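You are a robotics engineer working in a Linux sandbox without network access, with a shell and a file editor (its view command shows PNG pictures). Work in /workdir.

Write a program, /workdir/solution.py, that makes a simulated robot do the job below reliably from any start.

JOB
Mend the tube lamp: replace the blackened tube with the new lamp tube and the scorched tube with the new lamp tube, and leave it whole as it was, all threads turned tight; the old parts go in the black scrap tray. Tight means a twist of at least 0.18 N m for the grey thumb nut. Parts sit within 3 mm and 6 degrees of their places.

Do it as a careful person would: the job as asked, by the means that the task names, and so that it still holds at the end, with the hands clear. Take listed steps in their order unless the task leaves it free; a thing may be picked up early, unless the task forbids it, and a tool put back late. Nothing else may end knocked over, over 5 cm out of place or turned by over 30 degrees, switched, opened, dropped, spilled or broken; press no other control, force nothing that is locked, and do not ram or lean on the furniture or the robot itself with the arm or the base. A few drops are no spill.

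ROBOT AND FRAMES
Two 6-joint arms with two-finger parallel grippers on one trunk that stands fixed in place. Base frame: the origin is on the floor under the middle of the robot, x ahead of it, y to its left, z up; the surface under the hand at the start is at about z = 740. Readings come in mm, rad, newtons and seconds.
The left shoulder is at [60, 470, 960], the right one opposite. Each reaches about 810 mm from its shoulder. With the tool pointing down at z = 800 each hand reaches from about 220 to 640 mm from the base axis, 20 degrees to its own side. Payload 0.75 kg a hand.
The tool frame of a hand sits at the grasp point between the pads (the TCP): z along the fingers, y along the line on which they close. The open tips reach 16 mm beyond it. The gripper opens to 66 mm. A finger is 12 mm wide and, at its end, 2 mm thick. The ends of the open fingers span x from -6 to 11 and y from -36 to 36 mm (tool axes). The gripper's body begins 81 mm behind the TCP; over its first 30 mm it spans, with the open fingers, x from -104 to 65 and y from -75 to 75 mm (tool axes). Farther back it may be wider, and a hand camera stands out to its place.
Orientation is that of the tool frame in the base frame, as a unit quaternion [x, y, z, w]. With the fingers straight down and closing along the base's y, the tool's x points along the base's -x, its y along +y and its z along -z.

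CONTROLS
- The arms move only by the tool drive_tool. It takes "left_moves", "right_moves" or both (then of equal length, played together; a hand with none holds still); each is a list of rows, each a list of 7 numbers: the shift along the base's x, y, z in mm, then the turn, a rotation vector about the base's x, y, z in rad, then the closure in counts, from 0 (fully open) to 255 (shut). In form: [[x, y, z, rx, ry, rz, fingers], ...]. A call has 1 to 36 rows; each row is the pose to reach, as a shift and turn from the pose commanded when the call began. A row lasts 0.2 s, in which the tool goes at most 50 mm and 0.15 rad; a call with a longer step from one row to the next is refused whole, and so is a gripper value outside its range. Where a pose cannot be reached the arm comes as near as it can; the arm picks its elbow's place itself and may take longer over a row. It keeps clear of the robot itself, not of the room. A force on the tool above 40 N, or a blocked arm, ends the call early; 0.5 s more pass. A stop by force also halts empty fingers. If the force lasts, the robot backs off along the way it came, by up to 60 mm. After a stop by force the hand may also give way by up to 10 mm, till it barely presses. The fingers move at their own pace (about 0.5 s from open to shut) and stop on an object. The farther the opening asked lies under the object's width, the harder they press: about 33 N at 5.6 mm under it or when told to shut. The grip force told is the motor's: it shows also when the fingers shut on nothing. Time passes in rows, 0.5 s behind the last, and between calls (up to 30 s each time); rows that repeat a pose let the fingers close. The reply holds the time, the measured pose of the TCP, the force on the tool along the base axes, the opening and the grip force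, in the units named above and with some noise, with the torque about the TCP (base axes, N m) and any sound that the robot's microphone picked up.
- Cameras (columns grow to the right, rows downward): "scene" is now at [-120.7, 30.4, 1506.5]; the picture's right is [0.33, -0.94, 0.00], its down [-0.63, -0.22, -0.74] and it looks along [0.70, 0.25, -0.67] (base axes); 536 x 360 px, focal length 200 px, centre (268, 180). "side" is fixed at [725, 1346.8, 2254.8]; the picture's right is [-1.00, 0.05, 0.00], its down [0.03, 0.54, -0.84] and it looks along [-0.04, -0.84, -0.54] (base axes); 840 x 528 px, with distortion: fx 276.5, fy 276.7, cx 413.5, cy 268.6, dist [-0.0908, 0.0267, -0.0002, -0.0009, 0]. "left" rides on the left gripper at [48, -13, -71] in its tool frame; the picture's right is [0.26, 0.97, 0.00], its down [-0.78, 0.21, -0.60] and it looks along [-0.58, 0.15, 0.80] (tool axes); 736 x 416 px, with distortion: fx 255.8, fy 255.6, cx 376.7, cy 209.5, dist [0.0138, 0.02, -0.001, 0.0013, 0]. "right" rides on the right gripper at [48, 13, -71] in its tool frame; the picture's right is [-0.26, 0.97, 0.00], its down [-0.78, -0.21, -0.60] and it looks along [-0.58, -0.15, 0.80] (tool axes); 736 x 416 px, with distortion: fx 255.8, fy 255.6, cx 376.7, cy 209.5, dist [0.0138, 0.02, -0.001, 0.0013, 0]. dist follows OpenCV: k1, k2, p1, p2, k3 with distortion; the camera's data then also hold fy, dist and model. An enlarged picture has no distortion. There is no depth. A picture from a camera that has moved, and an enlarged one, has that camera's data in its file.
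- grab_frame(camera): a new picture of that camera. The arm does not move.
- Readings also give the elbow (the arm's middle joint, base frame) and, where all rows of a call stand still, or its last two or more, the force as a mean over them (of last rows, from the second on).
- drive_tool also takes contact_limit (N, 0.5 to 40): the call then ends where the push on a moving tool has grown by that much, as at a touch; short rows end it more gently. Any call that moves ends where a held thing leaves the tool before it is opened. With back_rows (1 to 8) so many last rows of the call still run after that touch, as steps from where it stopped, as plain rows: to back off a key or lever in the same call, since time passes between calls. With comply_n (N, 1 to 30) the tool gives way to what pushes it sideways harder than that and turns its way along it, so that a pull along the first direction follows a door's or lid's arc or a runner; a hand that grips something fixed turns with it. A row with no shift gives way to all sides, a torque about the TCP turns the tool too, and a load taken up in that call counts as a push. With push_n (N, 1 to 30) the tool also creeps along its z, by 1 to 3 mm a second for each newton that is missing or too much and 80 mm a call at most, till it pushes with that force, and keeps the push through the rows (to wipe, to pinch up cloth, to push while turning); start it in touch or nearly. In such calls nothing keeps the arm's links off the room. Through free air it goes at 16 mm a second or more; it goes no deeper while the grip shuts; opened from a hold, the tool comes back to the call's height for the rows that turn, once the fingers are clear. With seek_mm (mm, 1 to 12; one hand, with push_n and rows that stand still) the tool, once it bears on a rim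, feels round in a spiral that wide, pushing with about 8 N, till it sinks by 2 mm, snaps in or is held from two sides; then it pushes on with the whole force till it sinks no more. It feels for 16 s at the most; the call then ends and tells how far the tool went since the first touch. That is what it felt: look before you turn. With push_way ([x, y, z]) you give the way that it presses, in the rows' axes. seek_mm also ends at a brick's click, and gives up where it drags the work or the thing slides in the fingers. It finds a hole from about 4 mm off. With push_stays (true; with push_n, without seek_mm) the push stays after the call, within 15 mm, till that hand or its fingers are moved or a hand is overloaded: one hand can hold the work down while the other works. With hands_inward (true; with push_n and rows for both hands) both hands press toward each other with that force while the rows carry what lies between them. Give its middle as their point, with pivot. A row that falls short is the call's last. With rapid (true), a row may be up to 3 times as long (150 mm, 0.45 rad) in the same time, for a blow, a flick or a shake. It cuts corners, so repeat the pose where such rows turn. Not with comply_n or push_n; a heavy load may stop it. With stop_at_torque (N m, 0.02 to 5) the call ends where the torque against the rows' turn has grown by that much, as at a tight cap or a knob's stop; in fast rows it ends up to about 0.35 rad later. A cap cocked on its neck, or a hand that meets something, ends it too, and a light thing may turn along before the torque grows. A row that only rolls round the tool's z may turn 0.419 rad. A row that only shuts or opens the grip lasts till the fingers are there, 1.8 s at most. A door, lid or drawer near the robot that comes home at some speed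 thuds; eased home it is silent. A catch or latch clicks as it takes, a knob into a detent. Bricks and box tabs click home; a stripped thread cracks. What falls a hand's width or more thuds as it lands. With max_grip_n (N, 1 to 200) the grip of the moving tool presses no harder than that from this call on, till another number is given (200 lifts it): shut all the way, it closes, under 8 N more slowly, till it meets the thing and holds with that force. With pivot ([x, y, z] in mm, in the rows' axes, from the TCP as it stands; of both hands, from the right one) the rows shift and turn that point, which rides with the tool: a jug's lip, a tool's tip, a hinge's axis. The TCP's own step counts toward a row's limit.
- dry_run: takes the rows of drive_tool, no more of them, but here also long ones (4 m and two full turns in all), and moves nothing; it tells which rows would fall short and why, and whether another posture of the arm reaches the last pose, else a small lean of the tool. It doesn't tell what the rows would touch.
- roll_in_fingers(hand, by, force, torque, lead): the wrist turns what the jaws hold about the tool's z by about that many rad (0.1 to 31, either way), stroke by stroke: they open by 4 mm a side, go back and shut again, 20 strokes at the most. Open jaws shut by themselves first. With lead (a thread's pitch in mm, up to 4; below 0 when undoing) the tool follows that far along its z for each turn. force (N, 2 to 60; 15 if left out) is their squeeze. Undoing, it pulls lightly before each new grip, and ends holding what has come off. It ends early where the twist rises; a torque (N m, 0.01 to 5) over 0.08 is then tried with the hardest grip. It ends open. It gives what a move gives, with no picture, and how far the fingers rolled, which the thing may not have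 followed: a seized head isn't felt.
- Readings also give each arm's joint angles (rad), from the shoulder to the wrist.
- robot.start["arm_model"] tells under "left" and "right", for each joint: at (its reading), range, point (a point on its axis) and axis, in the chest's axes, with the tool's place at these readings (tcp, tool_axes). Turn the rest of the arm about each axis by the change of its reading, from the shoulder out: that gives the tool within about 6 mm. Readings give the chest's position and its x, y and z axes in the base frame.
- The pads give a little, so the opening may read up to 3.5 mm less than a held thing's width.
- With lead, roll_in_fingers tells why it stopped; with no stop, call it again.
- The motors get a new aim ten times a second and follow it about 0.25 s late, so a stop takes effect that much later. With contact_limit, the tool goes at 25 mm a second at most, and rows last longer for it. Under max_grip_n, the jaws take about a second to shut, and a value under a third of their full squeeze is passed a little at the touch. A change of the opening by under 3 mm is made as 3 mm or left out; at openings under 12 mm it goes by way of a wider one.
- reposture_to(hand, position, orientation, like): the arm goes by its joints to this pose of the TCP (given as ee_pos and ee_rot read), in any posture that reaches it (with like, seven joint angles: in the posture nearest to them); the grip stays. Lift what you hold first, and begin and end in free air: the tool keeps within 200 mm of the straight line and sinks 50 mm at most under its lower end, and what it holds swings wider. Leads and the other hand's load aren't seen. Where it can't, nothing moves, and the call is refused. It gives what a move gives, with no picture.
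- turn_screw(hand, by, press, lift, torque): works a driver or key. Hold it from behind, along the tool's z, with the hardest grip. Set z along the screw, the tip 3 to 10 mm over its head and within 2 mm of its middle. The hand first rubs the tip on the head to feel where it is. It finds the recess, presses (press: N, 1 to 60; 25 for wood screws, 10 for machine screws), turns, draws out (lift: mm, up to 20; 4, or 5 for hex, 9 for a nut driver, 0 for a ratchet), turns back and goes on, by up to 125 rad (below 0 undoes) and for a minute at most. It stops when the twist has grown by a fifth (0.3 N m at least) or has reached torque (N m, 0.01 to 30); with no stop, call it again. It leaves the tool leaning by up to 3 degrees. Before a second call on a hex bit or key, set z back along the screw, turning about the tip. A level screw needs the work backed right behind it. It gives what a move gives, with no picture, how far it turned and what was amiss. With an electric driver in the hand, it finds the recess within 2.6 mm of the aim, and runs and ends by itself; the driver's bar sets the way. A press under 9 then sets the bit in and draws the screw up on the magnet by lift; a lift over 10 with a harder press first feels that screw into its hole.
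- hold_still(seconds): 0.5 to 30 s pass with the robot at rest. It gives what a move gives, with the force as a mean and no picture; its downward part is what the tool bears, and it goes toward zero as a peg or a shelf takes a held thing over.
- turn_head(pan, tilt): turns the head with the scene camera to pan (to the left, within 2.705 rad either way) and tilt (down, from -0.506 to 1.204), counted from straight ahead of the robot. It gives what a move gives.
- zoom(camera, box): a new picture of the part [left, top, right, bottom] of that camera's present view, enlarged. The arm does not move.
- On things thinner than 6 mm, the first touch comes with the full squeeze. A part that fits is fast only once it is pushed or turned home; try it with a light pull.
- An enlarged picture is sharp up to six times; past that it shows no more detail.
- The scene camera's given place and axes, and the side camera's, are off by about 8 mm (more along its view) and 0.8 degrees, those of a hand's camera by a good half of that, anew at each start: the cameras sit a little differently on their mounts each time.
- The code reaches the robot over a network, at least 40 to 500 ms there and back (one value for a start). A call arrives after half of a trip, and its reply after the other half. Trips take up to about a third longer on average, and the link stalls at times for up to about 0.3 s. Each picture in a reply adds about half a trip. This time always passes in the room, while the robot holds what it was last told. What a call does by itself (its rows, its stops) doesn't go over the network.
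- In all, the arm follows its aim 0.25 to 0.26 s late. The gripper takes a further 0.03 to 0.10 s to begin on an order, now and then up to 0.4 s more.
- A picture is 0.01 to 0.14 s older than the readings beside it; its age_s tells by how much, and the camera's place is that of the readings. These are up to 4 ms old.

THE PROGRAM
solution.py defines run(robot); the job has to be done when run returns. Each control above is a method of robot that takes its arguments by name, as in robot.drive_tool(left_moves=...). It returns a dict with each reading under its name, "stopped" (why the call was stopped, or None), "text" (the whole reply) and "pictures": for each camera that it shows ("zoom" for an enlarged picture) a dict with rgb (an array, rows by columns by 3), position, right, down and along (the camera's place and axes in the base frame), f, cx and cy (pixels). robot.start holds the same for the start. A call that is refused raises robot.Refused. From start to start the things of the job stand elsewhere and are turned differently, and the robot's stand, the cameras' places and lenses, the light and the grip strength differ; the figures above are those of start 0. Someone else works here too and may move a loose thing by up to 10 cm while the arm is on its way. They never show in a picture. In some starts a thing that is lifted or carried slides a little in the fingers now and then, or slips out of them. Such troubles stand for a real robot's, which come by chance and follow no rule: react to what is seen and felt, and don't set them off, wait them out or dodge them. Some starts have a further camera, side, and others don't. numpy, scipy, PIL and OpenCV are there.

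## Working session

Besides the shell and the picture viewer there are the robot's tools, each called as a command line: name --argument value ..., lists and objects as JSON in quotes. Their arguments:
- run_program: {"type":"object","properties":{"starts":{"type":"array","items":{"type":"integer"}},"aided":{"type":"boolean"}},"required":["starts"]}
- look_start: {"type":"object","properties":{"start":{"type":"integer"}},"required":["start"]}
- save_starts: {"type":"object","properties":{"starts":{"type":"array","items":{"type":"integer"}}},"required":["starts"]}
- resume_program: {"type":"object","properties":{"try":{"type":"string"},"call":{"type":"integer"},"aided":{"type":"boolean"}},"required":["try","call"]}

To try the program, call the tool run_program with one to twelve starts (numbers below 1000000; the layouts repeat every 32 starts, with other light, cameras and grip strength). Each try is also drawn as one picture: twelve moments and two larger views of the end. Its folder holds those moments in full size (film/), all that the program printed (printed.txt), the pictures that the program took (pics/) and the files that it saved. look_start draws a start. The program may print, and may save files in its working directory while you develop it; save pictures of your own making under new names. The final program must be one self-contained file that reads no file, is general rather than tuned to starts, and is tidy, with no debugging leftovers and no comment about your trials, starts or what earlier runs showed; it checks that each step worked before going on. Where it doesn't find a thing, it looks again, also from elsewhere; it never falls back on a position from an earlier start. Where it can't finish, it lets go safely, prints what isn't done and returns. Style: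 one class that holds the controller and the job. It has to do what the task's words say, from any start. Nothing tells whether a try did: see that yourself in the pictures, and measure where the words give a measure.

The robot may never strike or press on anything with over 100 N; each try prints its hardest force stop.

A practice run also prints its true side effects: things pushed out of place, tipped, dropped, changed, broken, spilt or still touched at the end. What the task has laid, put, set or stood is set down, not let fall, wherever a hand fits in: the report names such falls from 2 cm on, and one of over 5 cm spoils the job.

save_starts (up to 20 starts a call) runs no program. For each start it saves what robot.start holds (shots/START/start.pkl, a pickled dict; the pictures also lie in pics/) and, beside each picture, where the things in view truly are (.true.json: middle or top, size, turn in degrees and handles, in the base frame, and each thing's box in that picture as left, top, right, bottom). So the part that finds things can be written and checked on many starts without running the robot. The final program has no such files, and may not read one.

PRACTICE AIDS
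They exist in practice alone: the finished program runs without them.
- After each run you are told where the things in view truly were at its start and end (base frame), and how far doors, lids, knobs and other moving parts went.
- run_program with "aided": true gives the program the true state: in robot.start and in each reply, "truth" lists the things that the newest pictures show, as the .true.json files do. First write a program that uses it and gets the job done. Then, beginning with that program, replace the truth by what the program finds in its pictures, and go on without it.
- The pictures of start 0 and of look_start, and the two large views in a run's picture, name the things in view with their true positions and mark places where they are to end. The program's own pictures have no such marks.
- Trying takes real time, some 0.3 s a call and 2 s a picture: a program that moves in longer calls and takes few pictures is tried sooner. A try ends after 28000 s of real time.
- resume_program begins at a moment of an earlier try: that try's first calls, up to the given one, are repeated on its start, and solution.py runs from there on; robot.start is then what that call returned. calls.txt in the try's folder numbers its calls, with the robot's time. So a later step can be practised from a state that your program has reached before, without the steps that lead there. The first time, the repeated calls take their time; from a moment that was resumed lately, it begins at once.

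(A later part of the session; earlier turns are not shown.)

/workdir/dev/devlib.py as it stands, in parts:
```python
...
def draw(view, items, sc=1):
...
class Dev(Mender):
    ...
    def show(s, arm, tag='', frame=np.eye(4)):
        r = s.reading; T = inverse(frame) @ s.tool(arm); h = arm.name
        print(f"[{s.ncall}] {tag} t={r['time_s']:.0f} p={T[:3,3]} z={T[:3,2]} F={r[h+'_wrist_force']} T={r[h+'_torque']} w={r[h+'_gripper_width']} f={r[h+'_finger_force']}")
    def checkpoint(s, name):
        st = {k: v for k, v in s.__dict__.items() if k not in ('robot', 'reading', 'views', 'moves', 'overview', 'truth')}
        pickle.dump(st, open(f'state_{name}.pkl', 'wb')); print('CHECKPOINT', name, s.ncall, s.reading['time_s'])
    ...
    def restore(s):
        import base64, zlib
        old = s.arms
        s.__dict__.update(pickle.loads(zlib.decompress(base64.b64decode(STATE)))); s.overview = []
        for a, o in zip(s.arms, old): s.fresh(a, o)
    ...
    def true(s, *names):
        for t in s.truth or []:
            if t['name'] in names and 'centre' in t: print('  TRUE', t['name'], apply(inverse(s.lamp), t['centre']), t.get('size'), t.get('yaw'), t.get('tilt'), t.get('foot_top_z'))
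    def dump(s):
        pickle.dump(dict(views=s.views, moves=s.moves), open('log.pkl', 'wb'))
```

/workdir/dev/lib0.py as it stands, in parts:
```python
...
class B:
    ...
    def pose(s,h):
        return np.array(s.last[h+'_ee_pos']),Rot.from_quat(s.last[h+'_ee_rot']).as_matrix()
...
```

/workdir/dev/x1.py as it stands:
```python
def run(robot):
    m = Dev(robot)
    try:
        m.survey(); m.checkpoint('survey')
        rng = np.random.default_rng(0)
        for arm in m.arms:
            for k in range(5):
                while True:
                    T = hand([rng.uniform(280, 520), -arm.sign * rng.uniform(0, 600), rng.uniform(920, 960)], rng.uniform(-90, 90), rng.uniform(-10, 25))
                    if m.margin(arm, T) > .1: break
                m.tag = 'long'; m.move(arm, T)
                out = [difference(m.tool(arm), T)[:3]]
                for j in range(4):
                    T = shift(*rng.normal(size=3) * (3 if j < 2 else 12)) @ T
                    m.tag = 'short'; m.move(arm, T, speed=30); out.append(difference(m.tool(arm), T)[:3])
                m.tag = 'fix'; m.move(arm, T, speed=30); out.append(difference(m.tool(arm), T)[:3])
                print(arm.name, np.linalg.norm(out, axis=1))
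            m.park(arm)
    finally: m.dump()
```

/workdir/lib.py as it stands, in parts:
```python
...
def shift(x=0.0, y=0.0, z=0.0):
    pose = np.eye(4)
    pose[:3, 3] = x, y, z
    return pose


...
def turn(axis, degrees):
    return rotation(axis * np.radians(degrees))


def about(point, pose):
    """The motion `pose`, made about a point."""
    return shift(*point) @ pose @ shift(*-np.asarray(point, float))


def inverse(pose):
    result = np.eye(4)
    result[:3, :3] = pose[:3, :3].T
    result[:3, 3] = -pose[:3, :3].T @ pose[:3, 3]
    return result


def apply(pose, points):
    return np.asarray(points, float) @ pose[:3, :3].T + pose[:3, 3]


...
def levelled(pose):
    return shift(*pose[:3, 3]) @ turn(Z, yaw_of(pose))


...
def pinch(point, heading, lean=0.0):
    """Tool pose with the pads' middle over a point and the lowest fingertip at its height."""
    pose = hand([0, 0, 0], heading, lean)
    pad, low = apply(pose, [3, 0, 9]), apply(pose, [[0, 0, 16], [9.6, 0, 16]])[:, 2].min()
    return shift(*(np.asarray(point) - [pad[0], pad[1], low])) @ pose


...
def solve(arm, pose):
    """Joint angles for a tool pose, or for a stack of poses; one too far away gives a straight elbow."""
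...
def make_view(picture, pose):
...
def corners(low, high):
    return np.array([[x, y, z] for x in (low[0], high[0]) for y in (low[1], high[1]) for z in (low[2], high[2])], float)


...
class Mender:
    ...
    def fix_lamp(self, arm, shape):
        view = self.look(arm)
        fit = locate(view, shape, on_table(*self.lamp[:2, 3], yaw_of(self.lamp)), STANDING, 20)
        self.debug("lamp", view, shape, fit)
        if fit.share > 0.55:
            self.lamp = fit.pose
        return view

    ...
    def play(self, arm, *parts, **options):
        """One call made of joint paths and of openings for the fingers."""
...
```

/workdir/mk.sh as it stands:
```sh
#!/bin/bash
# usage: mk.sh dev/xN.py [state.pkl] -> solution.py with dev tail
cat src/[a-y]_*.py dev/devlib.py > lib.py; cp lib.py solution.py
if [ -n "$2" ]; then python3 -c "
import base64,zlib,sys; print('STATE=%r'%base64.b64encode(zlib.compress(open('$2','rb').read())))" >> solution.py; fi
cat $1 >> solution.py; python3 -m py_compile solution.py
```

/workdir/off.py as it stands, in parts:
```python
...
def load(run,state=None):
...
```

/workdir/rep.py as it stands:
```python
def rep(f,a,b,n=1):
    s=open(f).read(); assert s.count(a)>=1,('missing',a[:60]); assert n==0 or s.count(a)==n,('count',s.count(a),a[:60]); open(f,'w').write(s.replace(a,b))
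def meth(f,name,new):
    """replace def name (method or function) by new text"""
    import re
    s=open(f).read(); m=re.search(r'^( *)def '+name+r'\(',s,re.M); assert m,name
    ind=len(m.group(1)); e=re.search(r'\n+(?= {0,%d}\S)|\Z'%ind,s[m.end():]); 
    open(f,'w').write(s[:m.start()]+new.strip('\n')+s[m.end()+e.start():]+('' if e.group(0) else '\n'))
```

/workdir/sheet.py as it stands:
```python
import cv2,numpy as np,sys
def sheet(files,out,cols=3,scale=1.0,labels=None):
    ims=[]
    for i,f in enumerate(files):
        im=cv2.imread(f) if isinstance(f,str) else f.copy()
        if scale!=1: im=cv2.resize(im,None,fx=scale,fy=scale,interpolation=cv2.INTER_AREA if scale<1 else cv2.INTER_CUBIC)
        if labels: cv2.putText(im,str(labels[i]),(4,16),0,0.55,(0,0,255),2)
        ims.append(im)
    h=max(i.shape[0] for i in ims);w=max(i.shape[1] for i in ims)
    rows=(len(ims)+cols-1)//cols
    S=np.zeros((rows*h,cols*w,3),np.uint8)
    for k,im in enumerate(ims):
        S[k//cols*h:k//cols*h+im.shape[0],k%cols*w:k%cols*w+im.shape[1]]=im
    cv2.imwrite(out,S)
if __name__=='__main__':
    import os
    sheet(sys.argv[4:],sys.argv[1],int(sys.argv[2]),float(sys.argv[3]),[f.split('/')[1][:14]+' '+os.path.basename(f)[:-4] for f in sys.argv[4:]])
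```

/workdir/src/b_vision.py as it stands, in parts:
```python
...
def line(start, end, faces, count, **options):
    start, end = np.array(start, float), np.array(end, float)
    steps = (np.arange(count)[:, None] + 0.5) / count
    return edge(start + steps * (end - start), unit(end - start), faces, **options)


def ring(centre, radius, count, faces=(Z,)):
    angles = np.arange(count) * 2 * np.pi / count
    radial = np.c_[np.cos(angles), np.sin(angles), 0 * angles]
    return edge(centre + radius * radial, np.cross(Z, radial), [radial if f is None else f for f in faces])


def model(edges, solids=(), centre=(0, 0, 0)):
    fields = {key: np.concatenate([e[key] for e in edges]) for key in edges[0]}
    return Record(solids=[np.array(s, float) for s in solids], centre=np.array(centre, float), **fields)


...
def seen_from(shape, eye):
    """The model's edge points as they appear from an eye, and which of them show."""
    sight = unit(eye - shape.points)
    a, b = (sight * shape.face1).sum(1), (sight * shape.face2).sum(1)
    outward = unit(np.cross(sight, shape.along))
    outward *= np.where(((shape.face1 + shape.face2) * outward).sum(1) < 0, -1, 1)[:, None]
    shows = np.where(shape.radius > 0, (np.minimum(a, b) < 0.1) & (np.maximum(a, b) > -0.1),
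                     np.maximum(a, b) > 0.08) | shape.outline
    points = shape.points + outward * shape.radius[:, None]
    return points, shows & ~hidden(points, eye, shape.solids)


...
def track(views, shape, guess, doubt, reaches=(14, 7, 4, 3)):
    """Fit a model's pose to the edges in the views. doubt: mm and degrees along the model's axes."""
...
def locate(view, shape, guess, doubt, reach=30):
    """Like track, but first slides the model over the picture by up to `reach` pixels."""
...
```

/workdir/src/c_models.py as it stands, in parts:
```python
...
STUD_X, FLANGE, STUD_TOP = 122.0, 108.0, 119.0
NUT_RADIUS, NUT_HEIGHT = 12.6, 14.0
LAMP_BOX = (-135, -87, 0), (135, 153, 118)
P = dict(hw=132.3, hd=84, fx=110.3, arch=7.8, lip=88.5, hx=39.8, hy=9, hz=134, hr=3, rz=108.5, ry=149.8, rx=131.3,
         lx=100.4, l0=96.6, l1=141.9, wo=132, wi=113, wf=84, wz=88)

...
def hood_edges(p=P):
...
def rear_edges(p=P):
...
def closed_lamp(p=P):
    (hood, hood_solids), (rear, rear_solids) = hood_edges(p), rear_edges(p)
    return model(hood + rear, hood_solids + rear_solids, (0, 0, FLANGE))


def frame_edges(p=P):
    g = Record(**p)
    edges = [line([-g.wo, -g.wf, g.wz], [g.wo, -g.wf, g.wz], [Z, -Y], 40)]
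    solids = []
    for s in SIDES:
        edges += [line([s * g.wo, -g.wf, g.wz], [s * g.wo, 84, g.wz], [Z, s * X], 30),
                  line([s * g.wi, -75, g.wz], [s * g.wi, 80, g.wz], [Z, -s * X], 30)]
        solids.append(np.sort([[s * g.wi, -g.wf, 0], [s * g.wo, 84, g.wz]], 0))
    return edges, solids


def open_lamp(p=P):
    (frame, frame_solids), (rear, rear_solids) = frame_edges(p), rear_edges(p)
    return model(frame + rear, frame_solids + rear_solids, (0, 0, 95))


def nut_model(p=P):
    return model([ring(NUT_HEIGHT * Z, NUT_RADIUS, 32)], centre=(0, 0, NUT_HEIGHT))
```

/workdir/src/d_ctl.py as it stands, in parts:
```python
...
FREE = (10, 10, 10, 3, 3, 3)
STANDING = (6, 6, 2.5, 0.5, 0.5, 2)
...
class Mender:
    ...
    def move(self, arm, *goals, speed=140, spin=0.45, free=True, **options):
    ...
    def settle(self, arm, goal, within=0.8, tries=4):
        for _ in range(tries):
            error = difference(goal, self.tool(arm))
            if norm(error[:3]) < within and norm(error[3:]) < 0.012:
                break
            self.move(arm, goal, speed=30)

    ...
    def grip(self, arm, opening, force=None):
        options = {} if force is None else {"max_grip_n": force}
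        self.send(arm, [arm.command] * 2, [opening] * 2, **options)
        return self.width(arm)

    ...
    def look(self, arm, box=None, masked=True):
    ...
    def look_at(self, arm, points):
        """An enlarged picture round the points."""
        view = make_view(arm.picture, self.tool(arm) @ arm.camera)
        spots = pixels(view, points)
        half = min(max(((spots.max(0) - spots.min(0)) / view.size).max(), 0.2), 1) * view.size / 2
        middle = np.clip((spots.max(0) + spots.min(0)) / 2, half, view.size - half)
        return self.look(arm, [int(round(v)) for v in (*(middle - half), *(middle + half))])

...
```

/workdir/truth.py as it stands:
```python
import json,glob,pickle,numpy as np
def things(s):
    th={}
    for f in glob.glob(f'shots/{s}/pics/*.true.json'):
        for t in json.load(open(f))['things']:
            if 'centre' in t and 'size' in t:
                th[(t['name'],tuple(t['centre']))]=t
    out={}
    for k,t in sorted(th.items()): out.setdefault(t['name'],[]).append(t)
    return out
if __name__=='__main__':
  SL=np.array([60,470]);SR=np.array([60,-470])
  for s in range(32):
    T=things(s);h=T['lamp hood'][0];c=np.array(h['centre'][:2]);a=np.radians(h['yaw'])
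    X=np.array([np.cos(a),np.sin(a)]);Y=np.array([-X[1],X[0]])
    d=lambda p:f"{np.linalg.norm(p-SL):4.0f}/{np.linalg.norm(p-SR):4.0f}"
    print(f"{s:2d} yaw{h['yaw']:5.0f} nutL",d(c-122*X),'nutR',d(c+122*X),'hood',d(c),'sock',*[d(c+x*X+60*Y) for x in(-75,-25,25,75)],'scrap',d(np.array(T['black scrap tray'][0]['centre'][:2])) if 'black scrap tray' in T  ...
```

View /workdir/v/a.png

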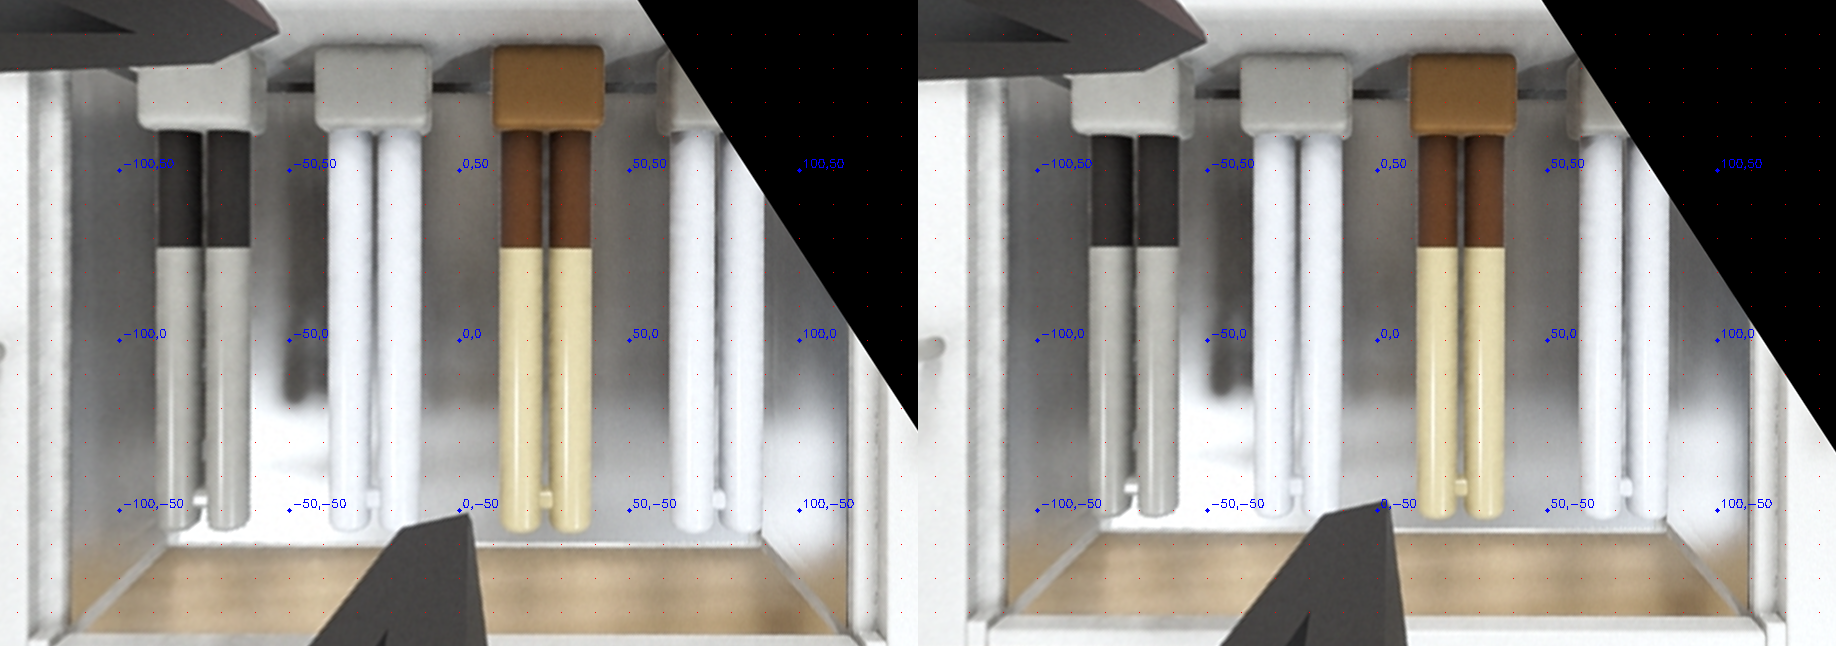

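```bash
cd /workdir && ./py - <<'E'
from rep import *
f='src/c_models.py'
rep(f,'wo=132, wi=113, wf=84, wz=88)','''wo=132, wi=113, wf=84, wz=88, bi=77, bz=88, li=108, lz=84,
         bw=16, bh=10, bl=24, br=2, gx=7.2, gr=6, gl=140, pw=7, ph=5, pl=13, tz=66, ty=84, t1=25, t2=75,
         fw=112.5, fd=75, fz=86, fhx=25, fhy=4, fhz=100, sw=105, sz=58, holer=3.8, nr=12.6, nh=3.3)''')
meth(f,'frame_edges','''
def frame_edges(p=P):
    g = Record(**p)
    edges = [line([-g.wo, -g.wf, g.wz], [g.wo, -g.wf, g.wz], [Z, -Y], 40),
             line([-105, -g.bi, g.bz], [105, -g.bi, g.bz], [Z, Y], 34)]
    solids = [([-g.wo, -g.wf, 80], [g.wo, -g.bi, g.bz])]
    for s in SIDES:
        edges += [line([s * g.wo, -g.wf, g.wz], [s * g.wo, 84, g.wz], [Z, s * X], 30),
                  line([s * g.wi, -75, g.wz], [s * g.wi, 80, g.wz], [Z, -s * X], 30)]
        edges += [line([s * STUD_X, 0, g.wz + 4], [s * STUD_X, 0, STUD_TOP - 1], [face], 6, radius=3 * t, kind="outline")
                  for t in SIDES for face in [0 * Z]]
        solids.append(np.sort([[s * g.wi, -g.wf, 0], [s * g.wo, 84, g.wz]], 0))
    return edges, solids


def box_edges(low, high, radius=0.0, pitch=3.0):
    """The twelve edges of a box, rounded by a radius."""
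    middle, half = (np.array(low) + high) / 2, (np.array(high) - low) / 2 - radius
    edges = []
    for along, a, b in ((X, Y, Z), (Y, Z, X), (Z, X, Y)):
        count = max(3, int(2 * round(half @ along) / pitch))
        for s in SIDES:
            for t in SIDES:
                edges.append(line(middle + half * (s * a + t * b - along), middle + half * (s * a + t * b + along),
                                  [s * a, t * b], count, radius=radius))
    return edges


def tube_edges(p=P):
    """The tube, with the origin where its plug leaves its base and the plug along y."""
    g = Record(**p)
    base, plug = ([-g.bw, -g.bl, -g.bh], [g.bw, 0, g.bh]), ([-g.pw, 0, -g.ph], [g.pw, g.pl, g.ph])
    edges = box_edges(*base, radius=g.br, pitch=2.7) + box_edges(*plug, pitch=2.7)
    for s in SIDES:
        edges += [line([s * g.gx, -g.bl - 2, 0], [s * g.gx, 5 - g.gl, 0], [0 * Z], 24, radius=t * g.gr, kind="outline") for t in SIDES]
        edges.append(line([s * g.gx - 3, 3 - g.gl, 0], [s * g.gx + 3, 3 - g.gl, 0], [-Y], 3, radius=3, kind="outline"))
    glass = [([s * g.gx - 4.6, 2 - g.gl, -4.6], [s * g.gx + 4.6, -g.bl, 4.6]) for s in SIDES]
    return edges, [base, plug, *glass]


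def tube_model(p=P):
    return model(*tube_edges(p), (0, -12, 0))


def moved(edges, solids, offset):
    return [{**e, "points": e["points"] + offset} for e in edges], [np.array(s) + offset for s in solids]


def reflector_model(p=P):
    g = Record(**p)
    handle = [-g.fhx, -g.fhy, g.fz], [g.fhx, g.fhy, g.fhz]
    edges = box_edges(*handle)
    for s in SIDES:
        edges += [line([s * g.fw, -g.fd, g.fz], [s * g.fw, g.fd, g.fz], [Z], 30),
                  line([-g.fw, s * g.fd, g.fz], [g.fw, s * g.fd, g.fz], [Z], 44)]
    return model(edges, [handle], (0, 0, g.fz))
''')
meth(f,'open_lamp','''
def open_lamp(sockets=(), p=P):
    """The lamp without its hood, with tubes in the given sockets."""
    parts = [frame_edges(p), rear_edges(p)]
    parts += [moved(*tube_edges(p), [[-p["t2"], -p["t1"], p["t1"], p["t2"]][k], p["ty"], p["tz"]]) for k in sockets]
    return model(sum((edges for edges, _ in parts), []), sum((solids for _, solids in parts), []), (0, 20, 85))


def hood_model(p=P):
    edges, solids = hood_edges(p)
    return model(edges + [ring([s * STUD_X, 0, FLANGE], p["holer"], 10) for s in SIDES], solids, (0, 0, FLANGE))
''')
meth(f,'nut_model','''
def nut_model(p=P):
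    return model([ring(NUT_HEIGHT * Z, p["nr"], 32), ring(NUT_HEIGHT * Z, p["nh"], 10)], centre=(0, 0, NUT_HEIGHT))
''')
rep('src/b_vision.py','shows = np.where(shape.radius > 0,','shows = np.where(shape.radius != 0,')
E
cat >> off.py <<'E'
def bundle(Vs,Ts,builds,p,free,radii=(7,5,4,3,3),prior=3,doubt=(5,5,5,2,2,2)):
    p=dict(p); p0=dict(p); Ts=list(Ts)
    for r in radii:
        cache={}
        def get(b,k=None):
            if (b,k) not in cache: q=dict(p); q.update({k:p[k]+.05} if k else {}); cache[b,k]=b(p=q)
            return cache[b,k]
        Hs=np.eye(len(free))/prior**2; gs=np.array([(p0[k]-p[k])/prior**2 for k in free]); tot=cnt=0
        for j,v in enumerate(Vs):
            rr=int(round(r*max(1,(v.focal[0]/256)**.5))); M=get(builds[j])
            f=track([v],M,Ts[j],doubt,(rr,rr)); Ts[j]=f.pose
            if not f.used: continue
            s=f.used[0][1]; eye=apply(inverse(f.pose),v.pose[:3,3]); base=seen_from(M,eye)[0][s.index]
            Jt=np.array([((seen_from(get(builds[j],k),eye)[0][s.index]-base)/.05*s.rows[:,:3]).sum(1) if len(get(builds[j],k).points)==len(M.points) else 0*s.weight for k in free]).T
            k=s.match.argmax(1); e=s.miss[np.arange(len(k)),k]; w=s.match.max(1)/(1+(e/(rr*.4))**2)*s.weight; Jp=s.rows
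            A=Jp.T@(Jp*w[:,None])+np.diag(1/np.r_[doubt[:3],np.radians(doubt[3:])]**2); B=Jp.T@(Jt*w[:,None])
            Hs+=Jt.T@(Jt*w[:,None])-B.T@np.linalg.solve(A,B); gs+=Jt.T@(w*e)-B.T@np.linalg.solve(A,Jp.T@(w*e)); tot+=(w*e*e).sum(); cnt+=w.sum()
        for k,d in zip(free,np.linalg.solve(Hs,gs)): p[k]+=d
    sd=np.sqrt(np.diag(np.linalg.inv(Hs)))
    print(f'rms {np.sqrt(tot/cnt):.2f} n {cnt:.0f}',' '.join(f'{k}={p[k]:.1f}({s:.1f})' for k,s in zip(free,sd)))
    return p,Ts
E
./mk.sh dev/x1.py; cat > /tmp/c.py <<'E'
from off import *
V,S=load('019_start3','end'); Vs=[];Ts=[];Bs=[]
full=lambda p=P: open_lamp(range(4),p)
for v in [v for v in V if v.tag=='open']:
    f=locate(v,full(),levelled(S['lamp']) if not v.box else Ts[-1],STANDING,15); Vs.append(v);Ts.append(f.pose);Bs.append(full)
n=len(Vs)
for run in('016_start1','016_start3'):
    V,S=load(run,'survey')
    for v in V[8:22]:
        f=locate(v,closed_lamp(),S['lamp'],STANDING,15)
        if f.share>.7: Vs.append(v);Ts.append(f.pose);Bs.append(closed_lamp)
p,Ts=bundle(Vs,Ts,Bs,P,'hd fx arch lip hx hy hz hr rz ry rx lx l0 l1 wo wi wf wz bi bz bw bh bl br gx gr gl tz ty t1 t2'.split())
sheet([draw(Vs[k],[(Bs[k](p=p),Ts[k])],1.3) for k in(3,7,19,n+3)],'v/a.png',2)
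E
./py /tmp/c.py
```

```text
rms 0.35 n 14199 hd=83.7(0.1) fx=110.0(0.0) arch=7.8(0.1) lip=89.4(0.4) hx=39.4(0.1) hy=9.2(0.1) hz=134.5(1.0) hr=4.7(1.4) rz=109.0(0.1) ry=148.9(0.1) rx=130.4(0.1) lx=100.1(0.1) l0=96.0(0.1) l1=141.0(0.1) wo=131.5(0.1) wi=113.2(0.1) wf=83.9(0.1) wz=88.9(0.2) bi=76.7(0.1) bz=90.4(0.2) bw=15.8(0.0) bh=9.8(0.1) bl=21.9(0.1) br=2.2(0.2) gx=7.2(0.0) gr=6.1(0.0) gl=138.6(0.1) tz=67.7(0.2) ty=83.2(0.1) t1=24.9(0.0) t2=74.7(0.1)
```

View /workdir/v/a.png

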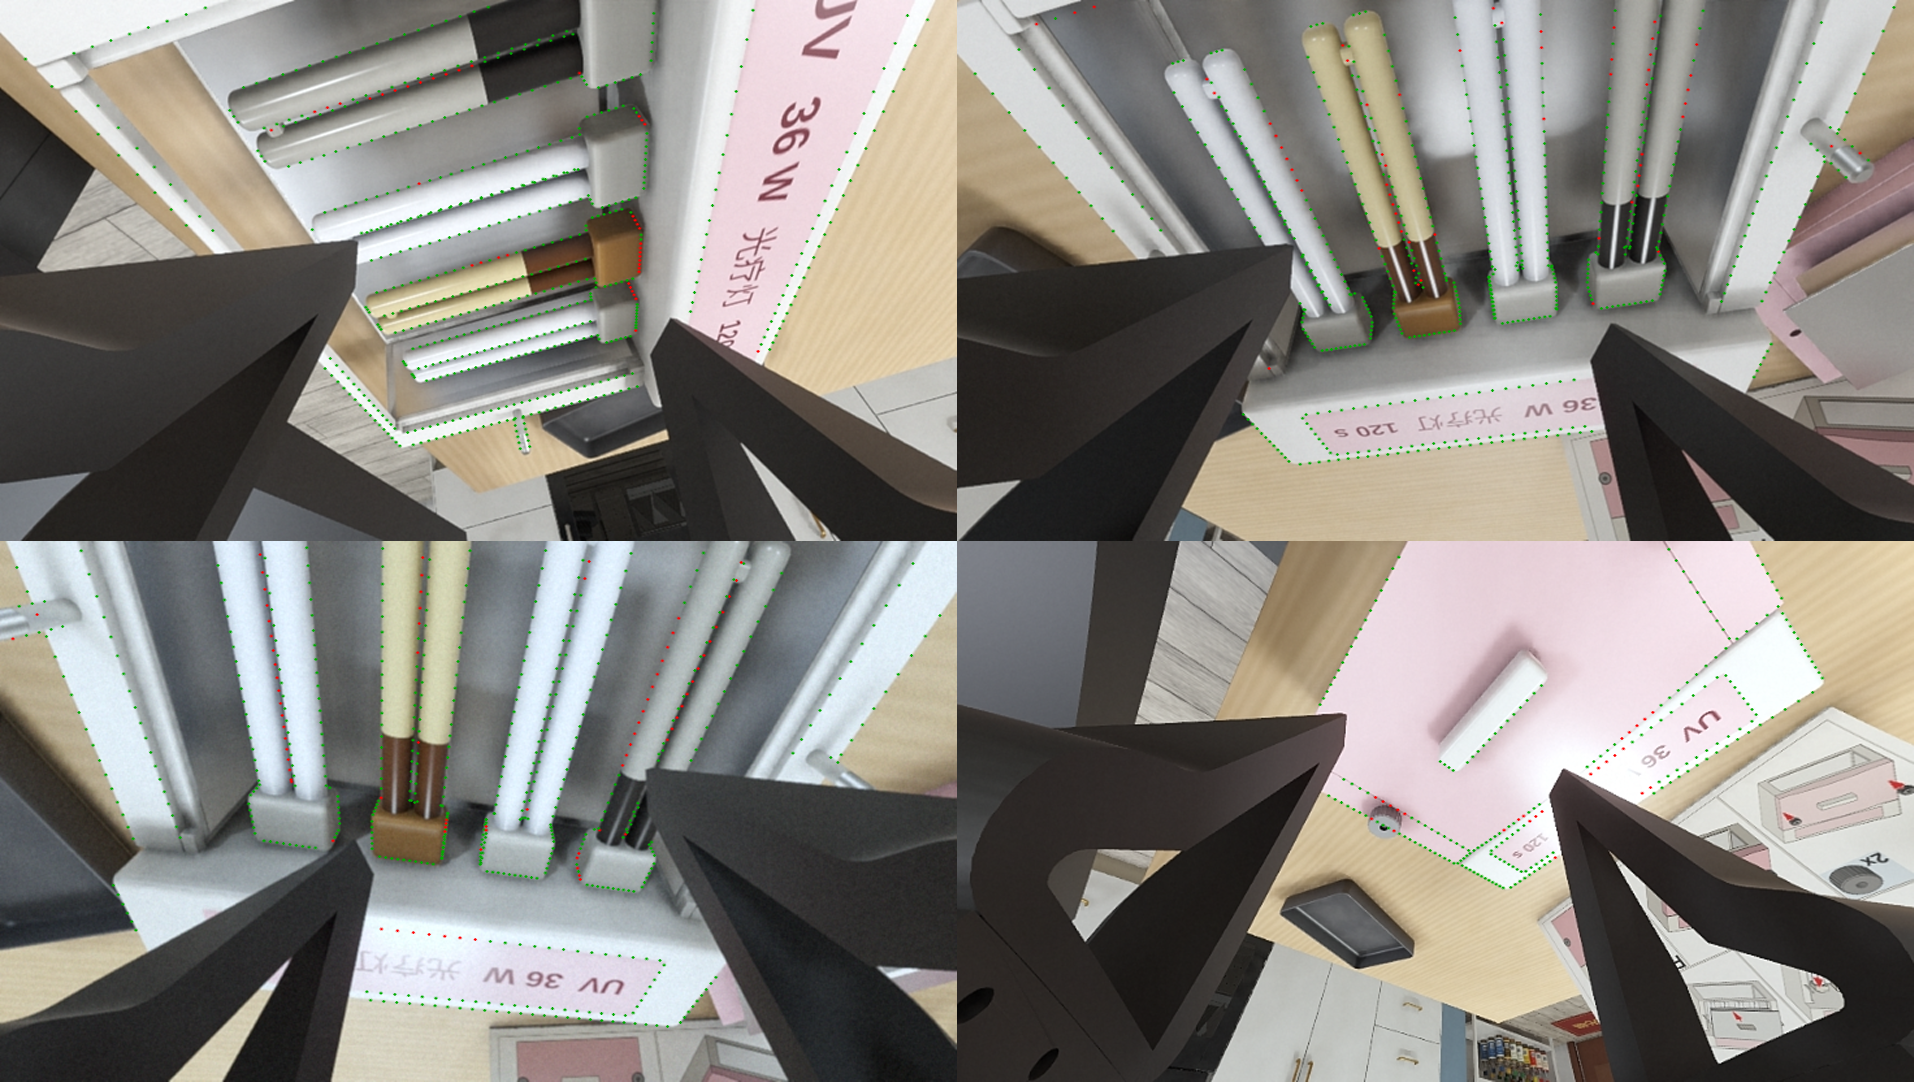

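```bash
cd /workdir && cat >> off.py <<'E'
def setp(p,keys):
    import re
    s=open('src/c_models.py').read(); i=s.index('P = dict('); j=s.index(')',i)
    body=s[i:j]
    for k in keys: body=re.sub(r'\b'+k+r'=[-\d.]+',f'{k}={round(float(p[k]),1)}',body)
    open('src/c_models.py','w').write(s[:i]+body+s[j:])
E
./py - <<'E'
from rep import *
rep('/tmp/c.py',"p,Ts=bundle(Vs,Ts,Bs,P,'hd fx arch lip hx hy hz hr rz ry rx lx l0 l1 wo wi wf wz bi bz bw bh bl br gx gr gl tz ty t1 t2'.split())","P.update(bl=22,gl=139);K='hd fx arch lip hx hy hr rz ry rx lx l0 l1 wi wz bi bz bw bh bl br gx gr gl ty'.split();p,Ts=bundle(Vs,Ts,Bs,P,K);setp(p,K)")
E
./py /tmp/c.py; ./mk.sh dev/x1.py; cat > /tmp/c2.py <<'E'
from off import *
from truth import things
Vs=[];Ts=[];Bs=[]
for st in(1,10,13):
    L=[l for l in pickle.load(open(f'runs/014_start{st}/log.pkl','rb')) if l['tag']=='tubes' and l['box'] is not None]
    for l in L:
        pic=l['pic']; T=shift(*pic['position']); T[:3,:3]=Rotation.from_matrix(np.c_[pic['right'],pic['down'],pic['along']]).as_matrix()
        v=make_view(pic,T); v.picture=pic; v.blocked=cv2.dilate((v.image.max(2)<70).astype(np.uint8),np.ones((9,9)))
        t=things(st)['lamp tube']; t=[a for a in t if a['centre'][2]<770]
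        for a in t:
            G=shift(*a['centre'])@turn(Z,a['yaw'])@shift(y=62.5)
            f=max((locate(v,tube_model(),about(apply(G,[0,-60,0]),turn(Z,dz))@G,(12,12,12,4,4,4),90) for dz in(-5,0,5)),key=lambda f:f.score)
            if f.share>.75 and f.support>110: Vs.append(v);Ts.append(f.pose);Bs.append(tube_model)
print(len(Vs))
K='pw ph pl bw bh bl br gl'.split(); p,Ts=bundle(Vs,Ts,Bs,P,K,doubt=(8,8,8,3,3,3)); setp(p,K[:3])
ims=[draw(Vs[k],[(Bs[k](p=p),Ts[k])],1.3) for k in(0,5)]
Vs=[];Ts=[];Bs=[]
for run in('016_start1','016_start3'):
    V,S=load(run,'end')
    for v in V:
        if v.tag=='refl':
            l=locate(v,open_lamp(),levelled(S['lamp']),STANDING,15); f=track([v],reflector_model(),l.pose,(2,2,.5,.3,.3,1)); Vs.append(v);Ts.append(l.pose);Bs.append(reflector_model)
        if v.tag=='hood' and run[-1]=='3':
            f=locate(v,hood_model(),S['hood'].place,FREE,25); Vs.append(v);Ts.append(f.pose);Bs.append(hood_model)
K='fw fd fz fhx fhy fhz holer'.split(); p,Ts=bundle(Vs,Ts,Bs,P,K,doubt=(1.5,1.5,.5,.3,.3,1)); setp(p,K)
ims+=[draw(Vs[k],[(Bs[k](p=p),Ts[k])],1.3) for k in(3,-2)]
sheet(ims,'v/a.png',2)
E
./py /tmp/c2.py
```

```text
rms 0.34 n 13958 hd=83.7(0.0) fx=110.0(0.0) arch=7.6(0.1) lip=89.0(0.4) hx=39.5(0.1) hy=9.1(0.1) hr=4.2(0.3) rz=108.3(0.1) ry=149.1(0.1) rx=130.6(0.1) lx=100.2(0.1) l0=96.2(0.1) l1=141.2(0.1) wi=113.6(0.0) wz=87.5(0.0) bi=76.7(0.1) bz=89.1(0.2) bw=16.0(0.0) bh=10.0(0.2) bl=23.6(0.1) br=3.0(0.2) gx=7.2(0.0) gr=6.1(0.0) gl=140.3(0.1) ty=84.9(0.1)
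8
rms 0.51 n 858 pw=6.6(0.1) ph=5.4(0.1) pl=13.0(3.0) bw=16.0(0.1) bh=9.5(0.2) bl=23.6(0.1) br=2.7(0.3) gl=139.7(0.3)
rms 0.30 n 2327 fw=113.2(0.1) fd=74.4(0.1) fz=85.6(0.2) fhx=24.8(0.1) fhy=3.9(0.0) fhz=100.0(3.0) holer=3.2(0.2)
```

View /workdir/v/a.png

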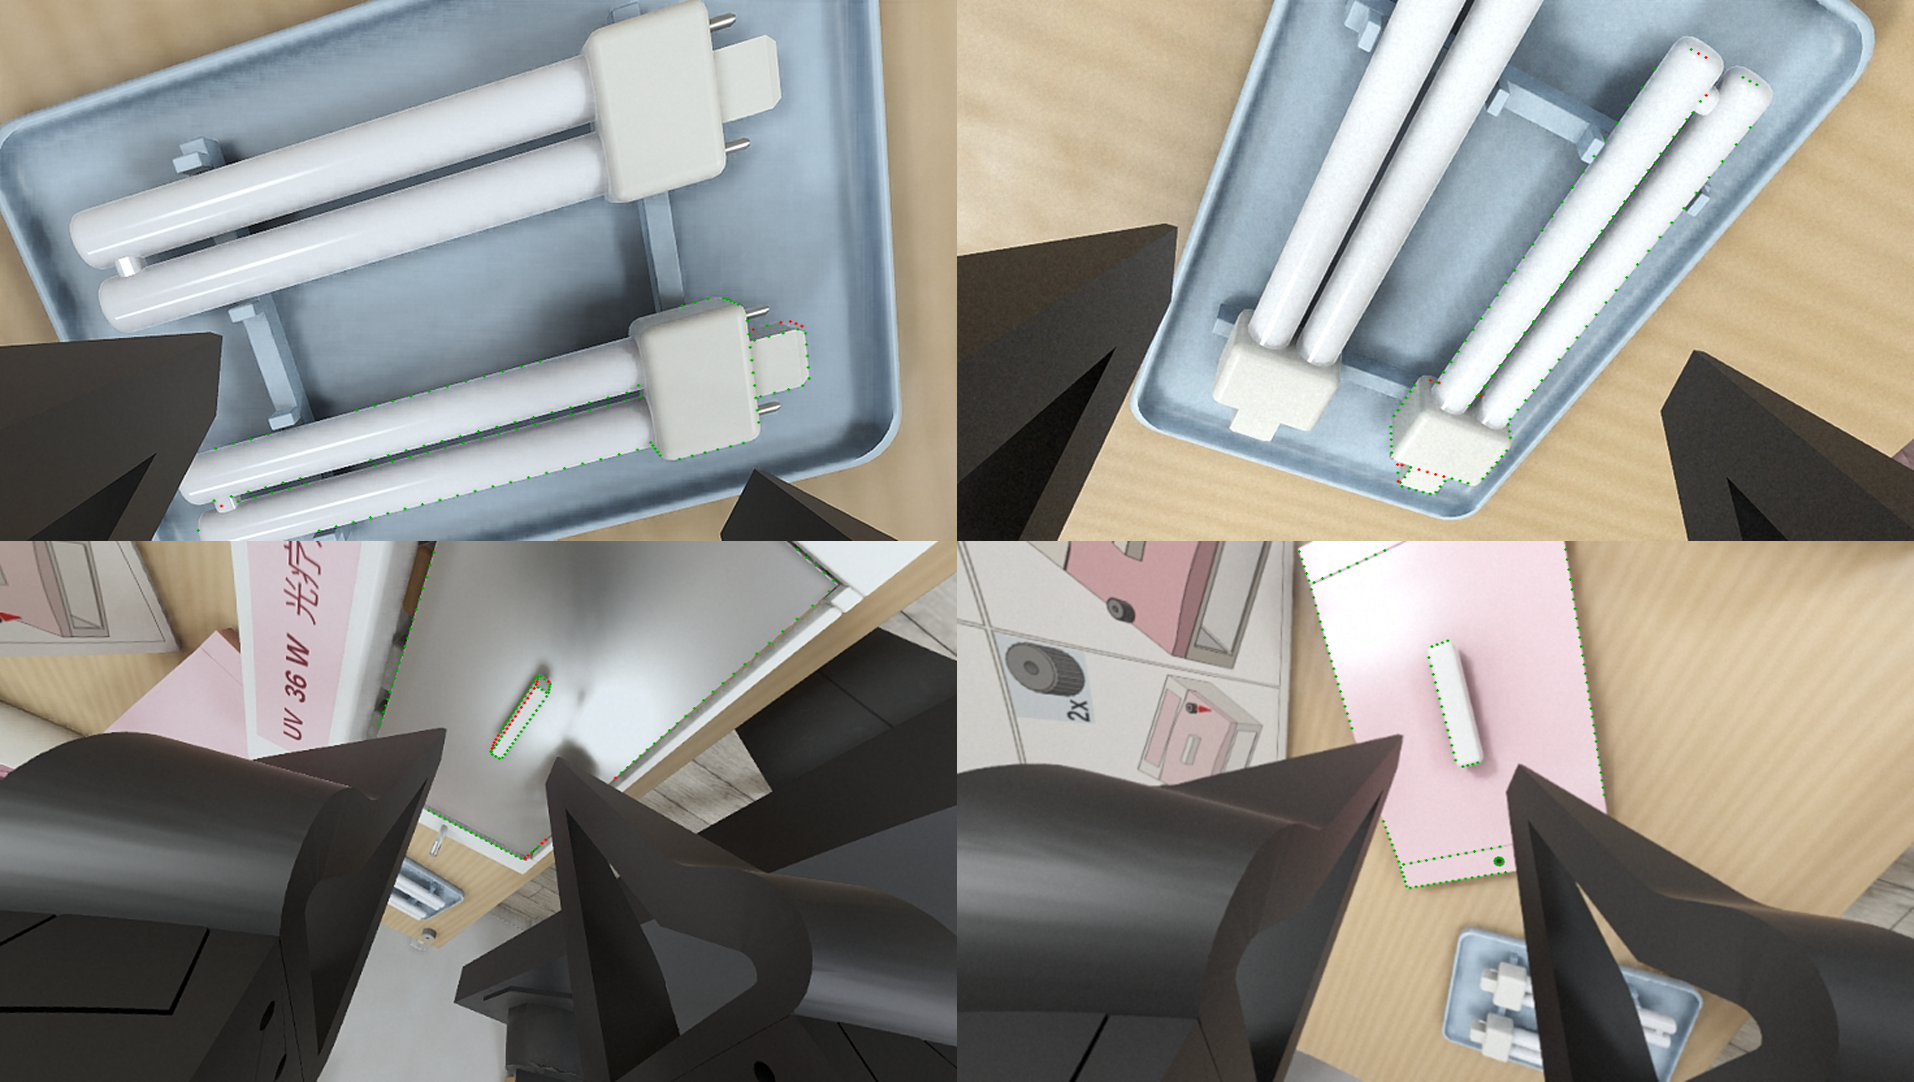

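```bash
cd /workdir && ./py - <<'E'
from off import *
p=dict(P); p.update(bw=16,bh=10,bl=24,br=3,gx=7.2,gr=6,gl=140,ty=85,pw=6.6,ph=5.4,pl=13,fw=112.8,fd=74.6,fz=85.6,fhx=25,fhy=4,holer=3.2,wz=87.7,bz=88.5,hr=4); setp(p,p.keys())
E
cat > dev/x4.py <<'E'
def run(robot):
    m = Dev(robot); m.restore()
    try:
        arm = m.right; shape = open_lamp(range(4)); grip = pinch([25, 73, 59], 90, 20)
        m.move(arm, m.lamp @ shift(z=90) @ grip)
        m.fix_lamp(arm, shape)
        m.play(arm, 44.0, m.lamp @ shift(z=25) @ grip)
        m.fix_lamp(arm, shape)
        m.settle(arm, m.lamp @ shift(z=25) @ grip, 1.0)
        m.move(arm, m.lamp @ grip, speed=30); m.fix_lamp(arm, shape); m.settle(arm, m.lamp @ grip, 0.8)
        m.grip(arm, 0, 200); F = m.lamp.copy(); m.show(arm, 'gripped', F @ shift(*grip[:3, 3])); m.look(arm); m.checkpoint('gripped')
        for k in range(1, 13):
            m.move(arm, F @ shift(y=-2 * k) @ grip, speed=15, free=False); m.show(arm, f'pull {2*k}', F @ shift(*grip[:3, 3]))
            if k % 3 == 0: m.look(arm); m.true('tube lamp', 'scorched tube')
        m.checkpoint('end')
    finally: m.dump()
E
./mk.sh dev/x4.py runs/019_start3/state_end.pkl
```

```text
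(no output)
```

resume_program --try "runs/019_start3" --call 270 --aided true

```text
start 3: the program ran to its end; ended at 533 s after 26 calls; force stops 0; side effects: lamp dead2 is still touched; picture: runs/020_start3/film.png
truly, at the start (base frame, mm): tube lamp middle [409.0, -81.0, 799.0], turned -96.0 degrees; lamp hood middle [376.0, -77.0, 851.0], turned -96.0 degrees; lamp tube middle [342.0, 474.0, 762.0], turned -80.0 degrees; lamp tube middle [353.0, 417.0, 762.0], turned -80.0 degrees; grey thumb nut middle [388.0, 44.0, 855.0], turned -96.0 degrees; grey thumb nut middle [364.0, -199.0, 855.0], turned -96.0 degrees; black scrap tray top [473.0, -378.0, 744.0], turned -75.0 degrees; black scrap tray middle [473.0, -378.0, 755.0], turned -75.0 degrees
truly, at the end (base frame, mm): tube lamp middle [408.0, -80.0, 799.0], turned -96.0 degrees; lamp reflector middle [520.0, 215.0, 784.0], turned -57.0 degrees; lamp hood middle [522.0, 220.0, 763.0], turned -56.0 degrees; lamp tube middle [342.0, 474.0, 762.0], turned -80.0 degrees; lamp tube middle [399.0, -54.0, 806.0], turned -96.0 degrees; lamp tube middle [353.0, 417.0, 762.0], turned -80.0 degrees; lamp tube middle [389.0, -153.0, 806.0], turned -96.0 degrees; grey thumb nut middle [615.0, 469.0, 747.0], turned -73.0 degrees; blackened tube middle [404.0, -4.0, 806.0], turned -96.0 degrees; scorched tube middle [371.0, -101.0, 806.0], turned -96.0 degrees; black scrap tray top [473.0, -378.0, 744.0], turned -75.0 degrees; black scrap tray middle [473.0, -378.0, 755.0], turned -75.0 degrees; blue tube tray middle [351.0, 446.0, 752.0], turned -80.0 degrees; tube lamp leaflet middle [776.0, 164.0, 873.0], turned -83.0 degrees
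truly, parts that move: pink mailer front wall turns from 90 (shut) to 0 (open) degrees: 0 at the start, 0 to 0 on the way, 0 at the end
91 sup 187 at [371.23 -77.55 740.16] [-0.22 -0.2 ] -95.7
  [272] lamp share 0.86 sup 216 at [371.2  -76.21 741.28] [-0.5  0. ] -95.9
  [274] lamp share 0.82 sup 168 at [371.67 -76.14 741.04] [-0.12 -0.01] -95.9
[275] gripped t=516 p=[ 0.11 -0.2  -0.29] z=[-0.    0.34 -0.94] F=[-0.1, -0.3, 3.2] T=[0.01, 0.03, -0.02] w=30.8 f=32.5
CHECKPOINT gripped 276 515.9
[277] pull 2 t=518 p=[ 0.12 -0.13 -0.21] z=[-0.    0.34 -0.94] F=[5.4, 5.5, -4.0] T=[0.2, 0.13, 0.04] w=30.8 f=32.2
[278] pull 4 t=519 p=[ 0.06 -0.4  -0.16] z=[-0.    0.35 -0.94] F=[9.9, 10.2, -4.9] T=[-0.28, 0.36, -0.09] w=30.8 f=32.2
[279] pull 6 t=520 p=[ 0.7  -5.89 -0.21] z=[ 0.    0.34 -0.94] F=[5.4, 5.9, -3.9] T=[0.09, -0.16, 0.06] w=30.8 f=33.3
  TRUE tube lamp [ 0.11 36.41 58.04] [264.0, 235.0, 119.0] -96.0 0 [740.0, 859.0]
  TRUE scorched tube [25.05 18.87 65.  ] [32.0, 20.0, 153.0] -96.0 90 [796.0, 817.0]
[281] pull 8 t=522 p=[-0.02 -7.82 -0.47] z=[-0.    0.34 -0.94] F=[5.4, 7.7, -3.5] T=[-0.08, 0.06, -0.11] w=30.8 f=33.7
[282] pull 10 t=523 p=[-0.65 -9.31 -0.18] z=[-0.    0.34 -0.94] F=[4.2, 5.8, -4.0] T=[0.06, -0.08, 0.08] w=30.8 f=33.4
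[283] pull 12 t=525 p=[  0.61 -11.2   -0.4 ] z=[ 0.    0.34 -0.94] F=[4.7, 6.3, -3.3] T=[-0.02, 0.0, 0.04] w=30.8 f=32.8
  TRUE tube lamp [ 0.11 36.41 58.04] [264.0, 235.0, 119.0] -96.0 0 [740.0, 859.0]
  TRUE scorched tube [25.56 13.89 64.99] [32.0, 20.0, 153.0] -96.0 90 [795.0, 817.0]
[285] pull 14 t=526 p=[  0.2  -13.56  -0.6 ] z=[ 0.    0.34 -0.94] F=[5.0, 5.4, -1.8] T=[-0.02, 0.03, 0.02] w=30.8 f=32.9
[286] pull 16 t=528 p=[ -0.3  -15.61  -0.98] z=[ 0.    0.34 -0.94] F=[4.7, 7.3, -2.8] T=[-0.01, 0.1, -0.05] w=30.8 f=32.6
[287] pull 18 t=529 p=[ -0.66 -17.51  -1.13] z=[ 0.    0.34 -0.94] F=[5.6, 6.8, -3.4] T=[-0.08, 0.12, -0.04] w=30.8 f=32.8
  TRUE tube lamp [ 0.11 36.41 58.04] [264.0, 235.0, 119.0] -96.0 0 [740.0, 859.0]
  TRUE scorched tube [24.19  7.72 64.98] [32.0, 20.0, 153.0] -96.0 89 [795.0, 816.0]
[289] pull 20 t=530 p=[ -0.67 -19.62  -1.16] z=[ 0.    0.34 -0.94] F=[5.3, 5.4, -2.3] T=[-0.04, 0.02, -0.03] w=30.8 f=32.5
[290] pull 22 t=532 p=[ -0.29 -21.12  -0.72] z=[ 0.    0.34 -0.94] F=[5.1, 7.2, -3.5] T=[-0.12, 0.1, -0.07] w=30.8 f=32.5
[291] pull 24 t=533 p=[ -0.14 -23.33  -0.86] z=[ 0.    0.34 -0.94] F=[5.8, 7.2, -3.1] T=[-0.1, 0.11, -0.05] w=30.8 f=33.2
  TRUE tube lamp [ 0.11 36.41 58.04] [264.0, 235.0, 119.0] -96.0 0 [740.0, 859.0]
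  TRUE scorched tube [24.8   1.75 64.96] [32.0, 20.0, 153.0] -96.0 89 [795.0, 817.0]
CHECKPOINT end 292 532.9
```

```bash
cd /workdir && tail -1 runs/020_start3/calls.txt; cat > dev/x5.py <<'E'
def run(robot):
    m = Dev(robot); m.restore()
    try:
        arm = m.right; grip = pinch([25, 73, 59], 90, 20); F = m.lamp.copy()
        m.move(arm, F @ shift(y=-18) @ grip); m.look(arm); m.look_at(arm, apply(F, corners((0, 40, 50), (50, 90, 80))))
        m.move(arm, F @ shift(y=-19, z=18) @ grip); m.look_at(arm, apply(F, corners((0, 40, 50), (50, 90, 80))))
        m.move(arm, F @ shift(y=-19, z=55) @ grip); m.look(arm); m.look_at(arm, apply(F, corners((0, 40, 50), (50, 90, 80))))
        m.move(arm, F @ shift(y=-18) @ grip); m.settle(arm, F @ shift(y=-17) @ grip, .6)
        for y in [-14, -10, -6, -3, 0, 2, 4, 6, 8, 10, 12, 14, 16, 19, 22, 26]:
            m.move(arm, F @ shift(y=y) @ grip, speed=15, free=False); m.show(arm, f'push {y}', F @ shift(*grip[:3, 3]))
            if 'sound' in m.reading['text'] or 'click' in m.reading['text']: print([l for l in m.reading['text'].split('\n') if 'sound' in l or 'click' in l], [k for k in m.reading if 'left' not in k and 'right' not in k])
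            if y in (0, 8, 16, 26): m.look(arm); m.true('tube lamp', 'scorched tube')
        m.checkpoint('end')
    finally: m.dump()
E
./mk.sh dev/x5.py runs/020_start3/state_end.pkl
```

```text
296 533.1 s grab_frame
```

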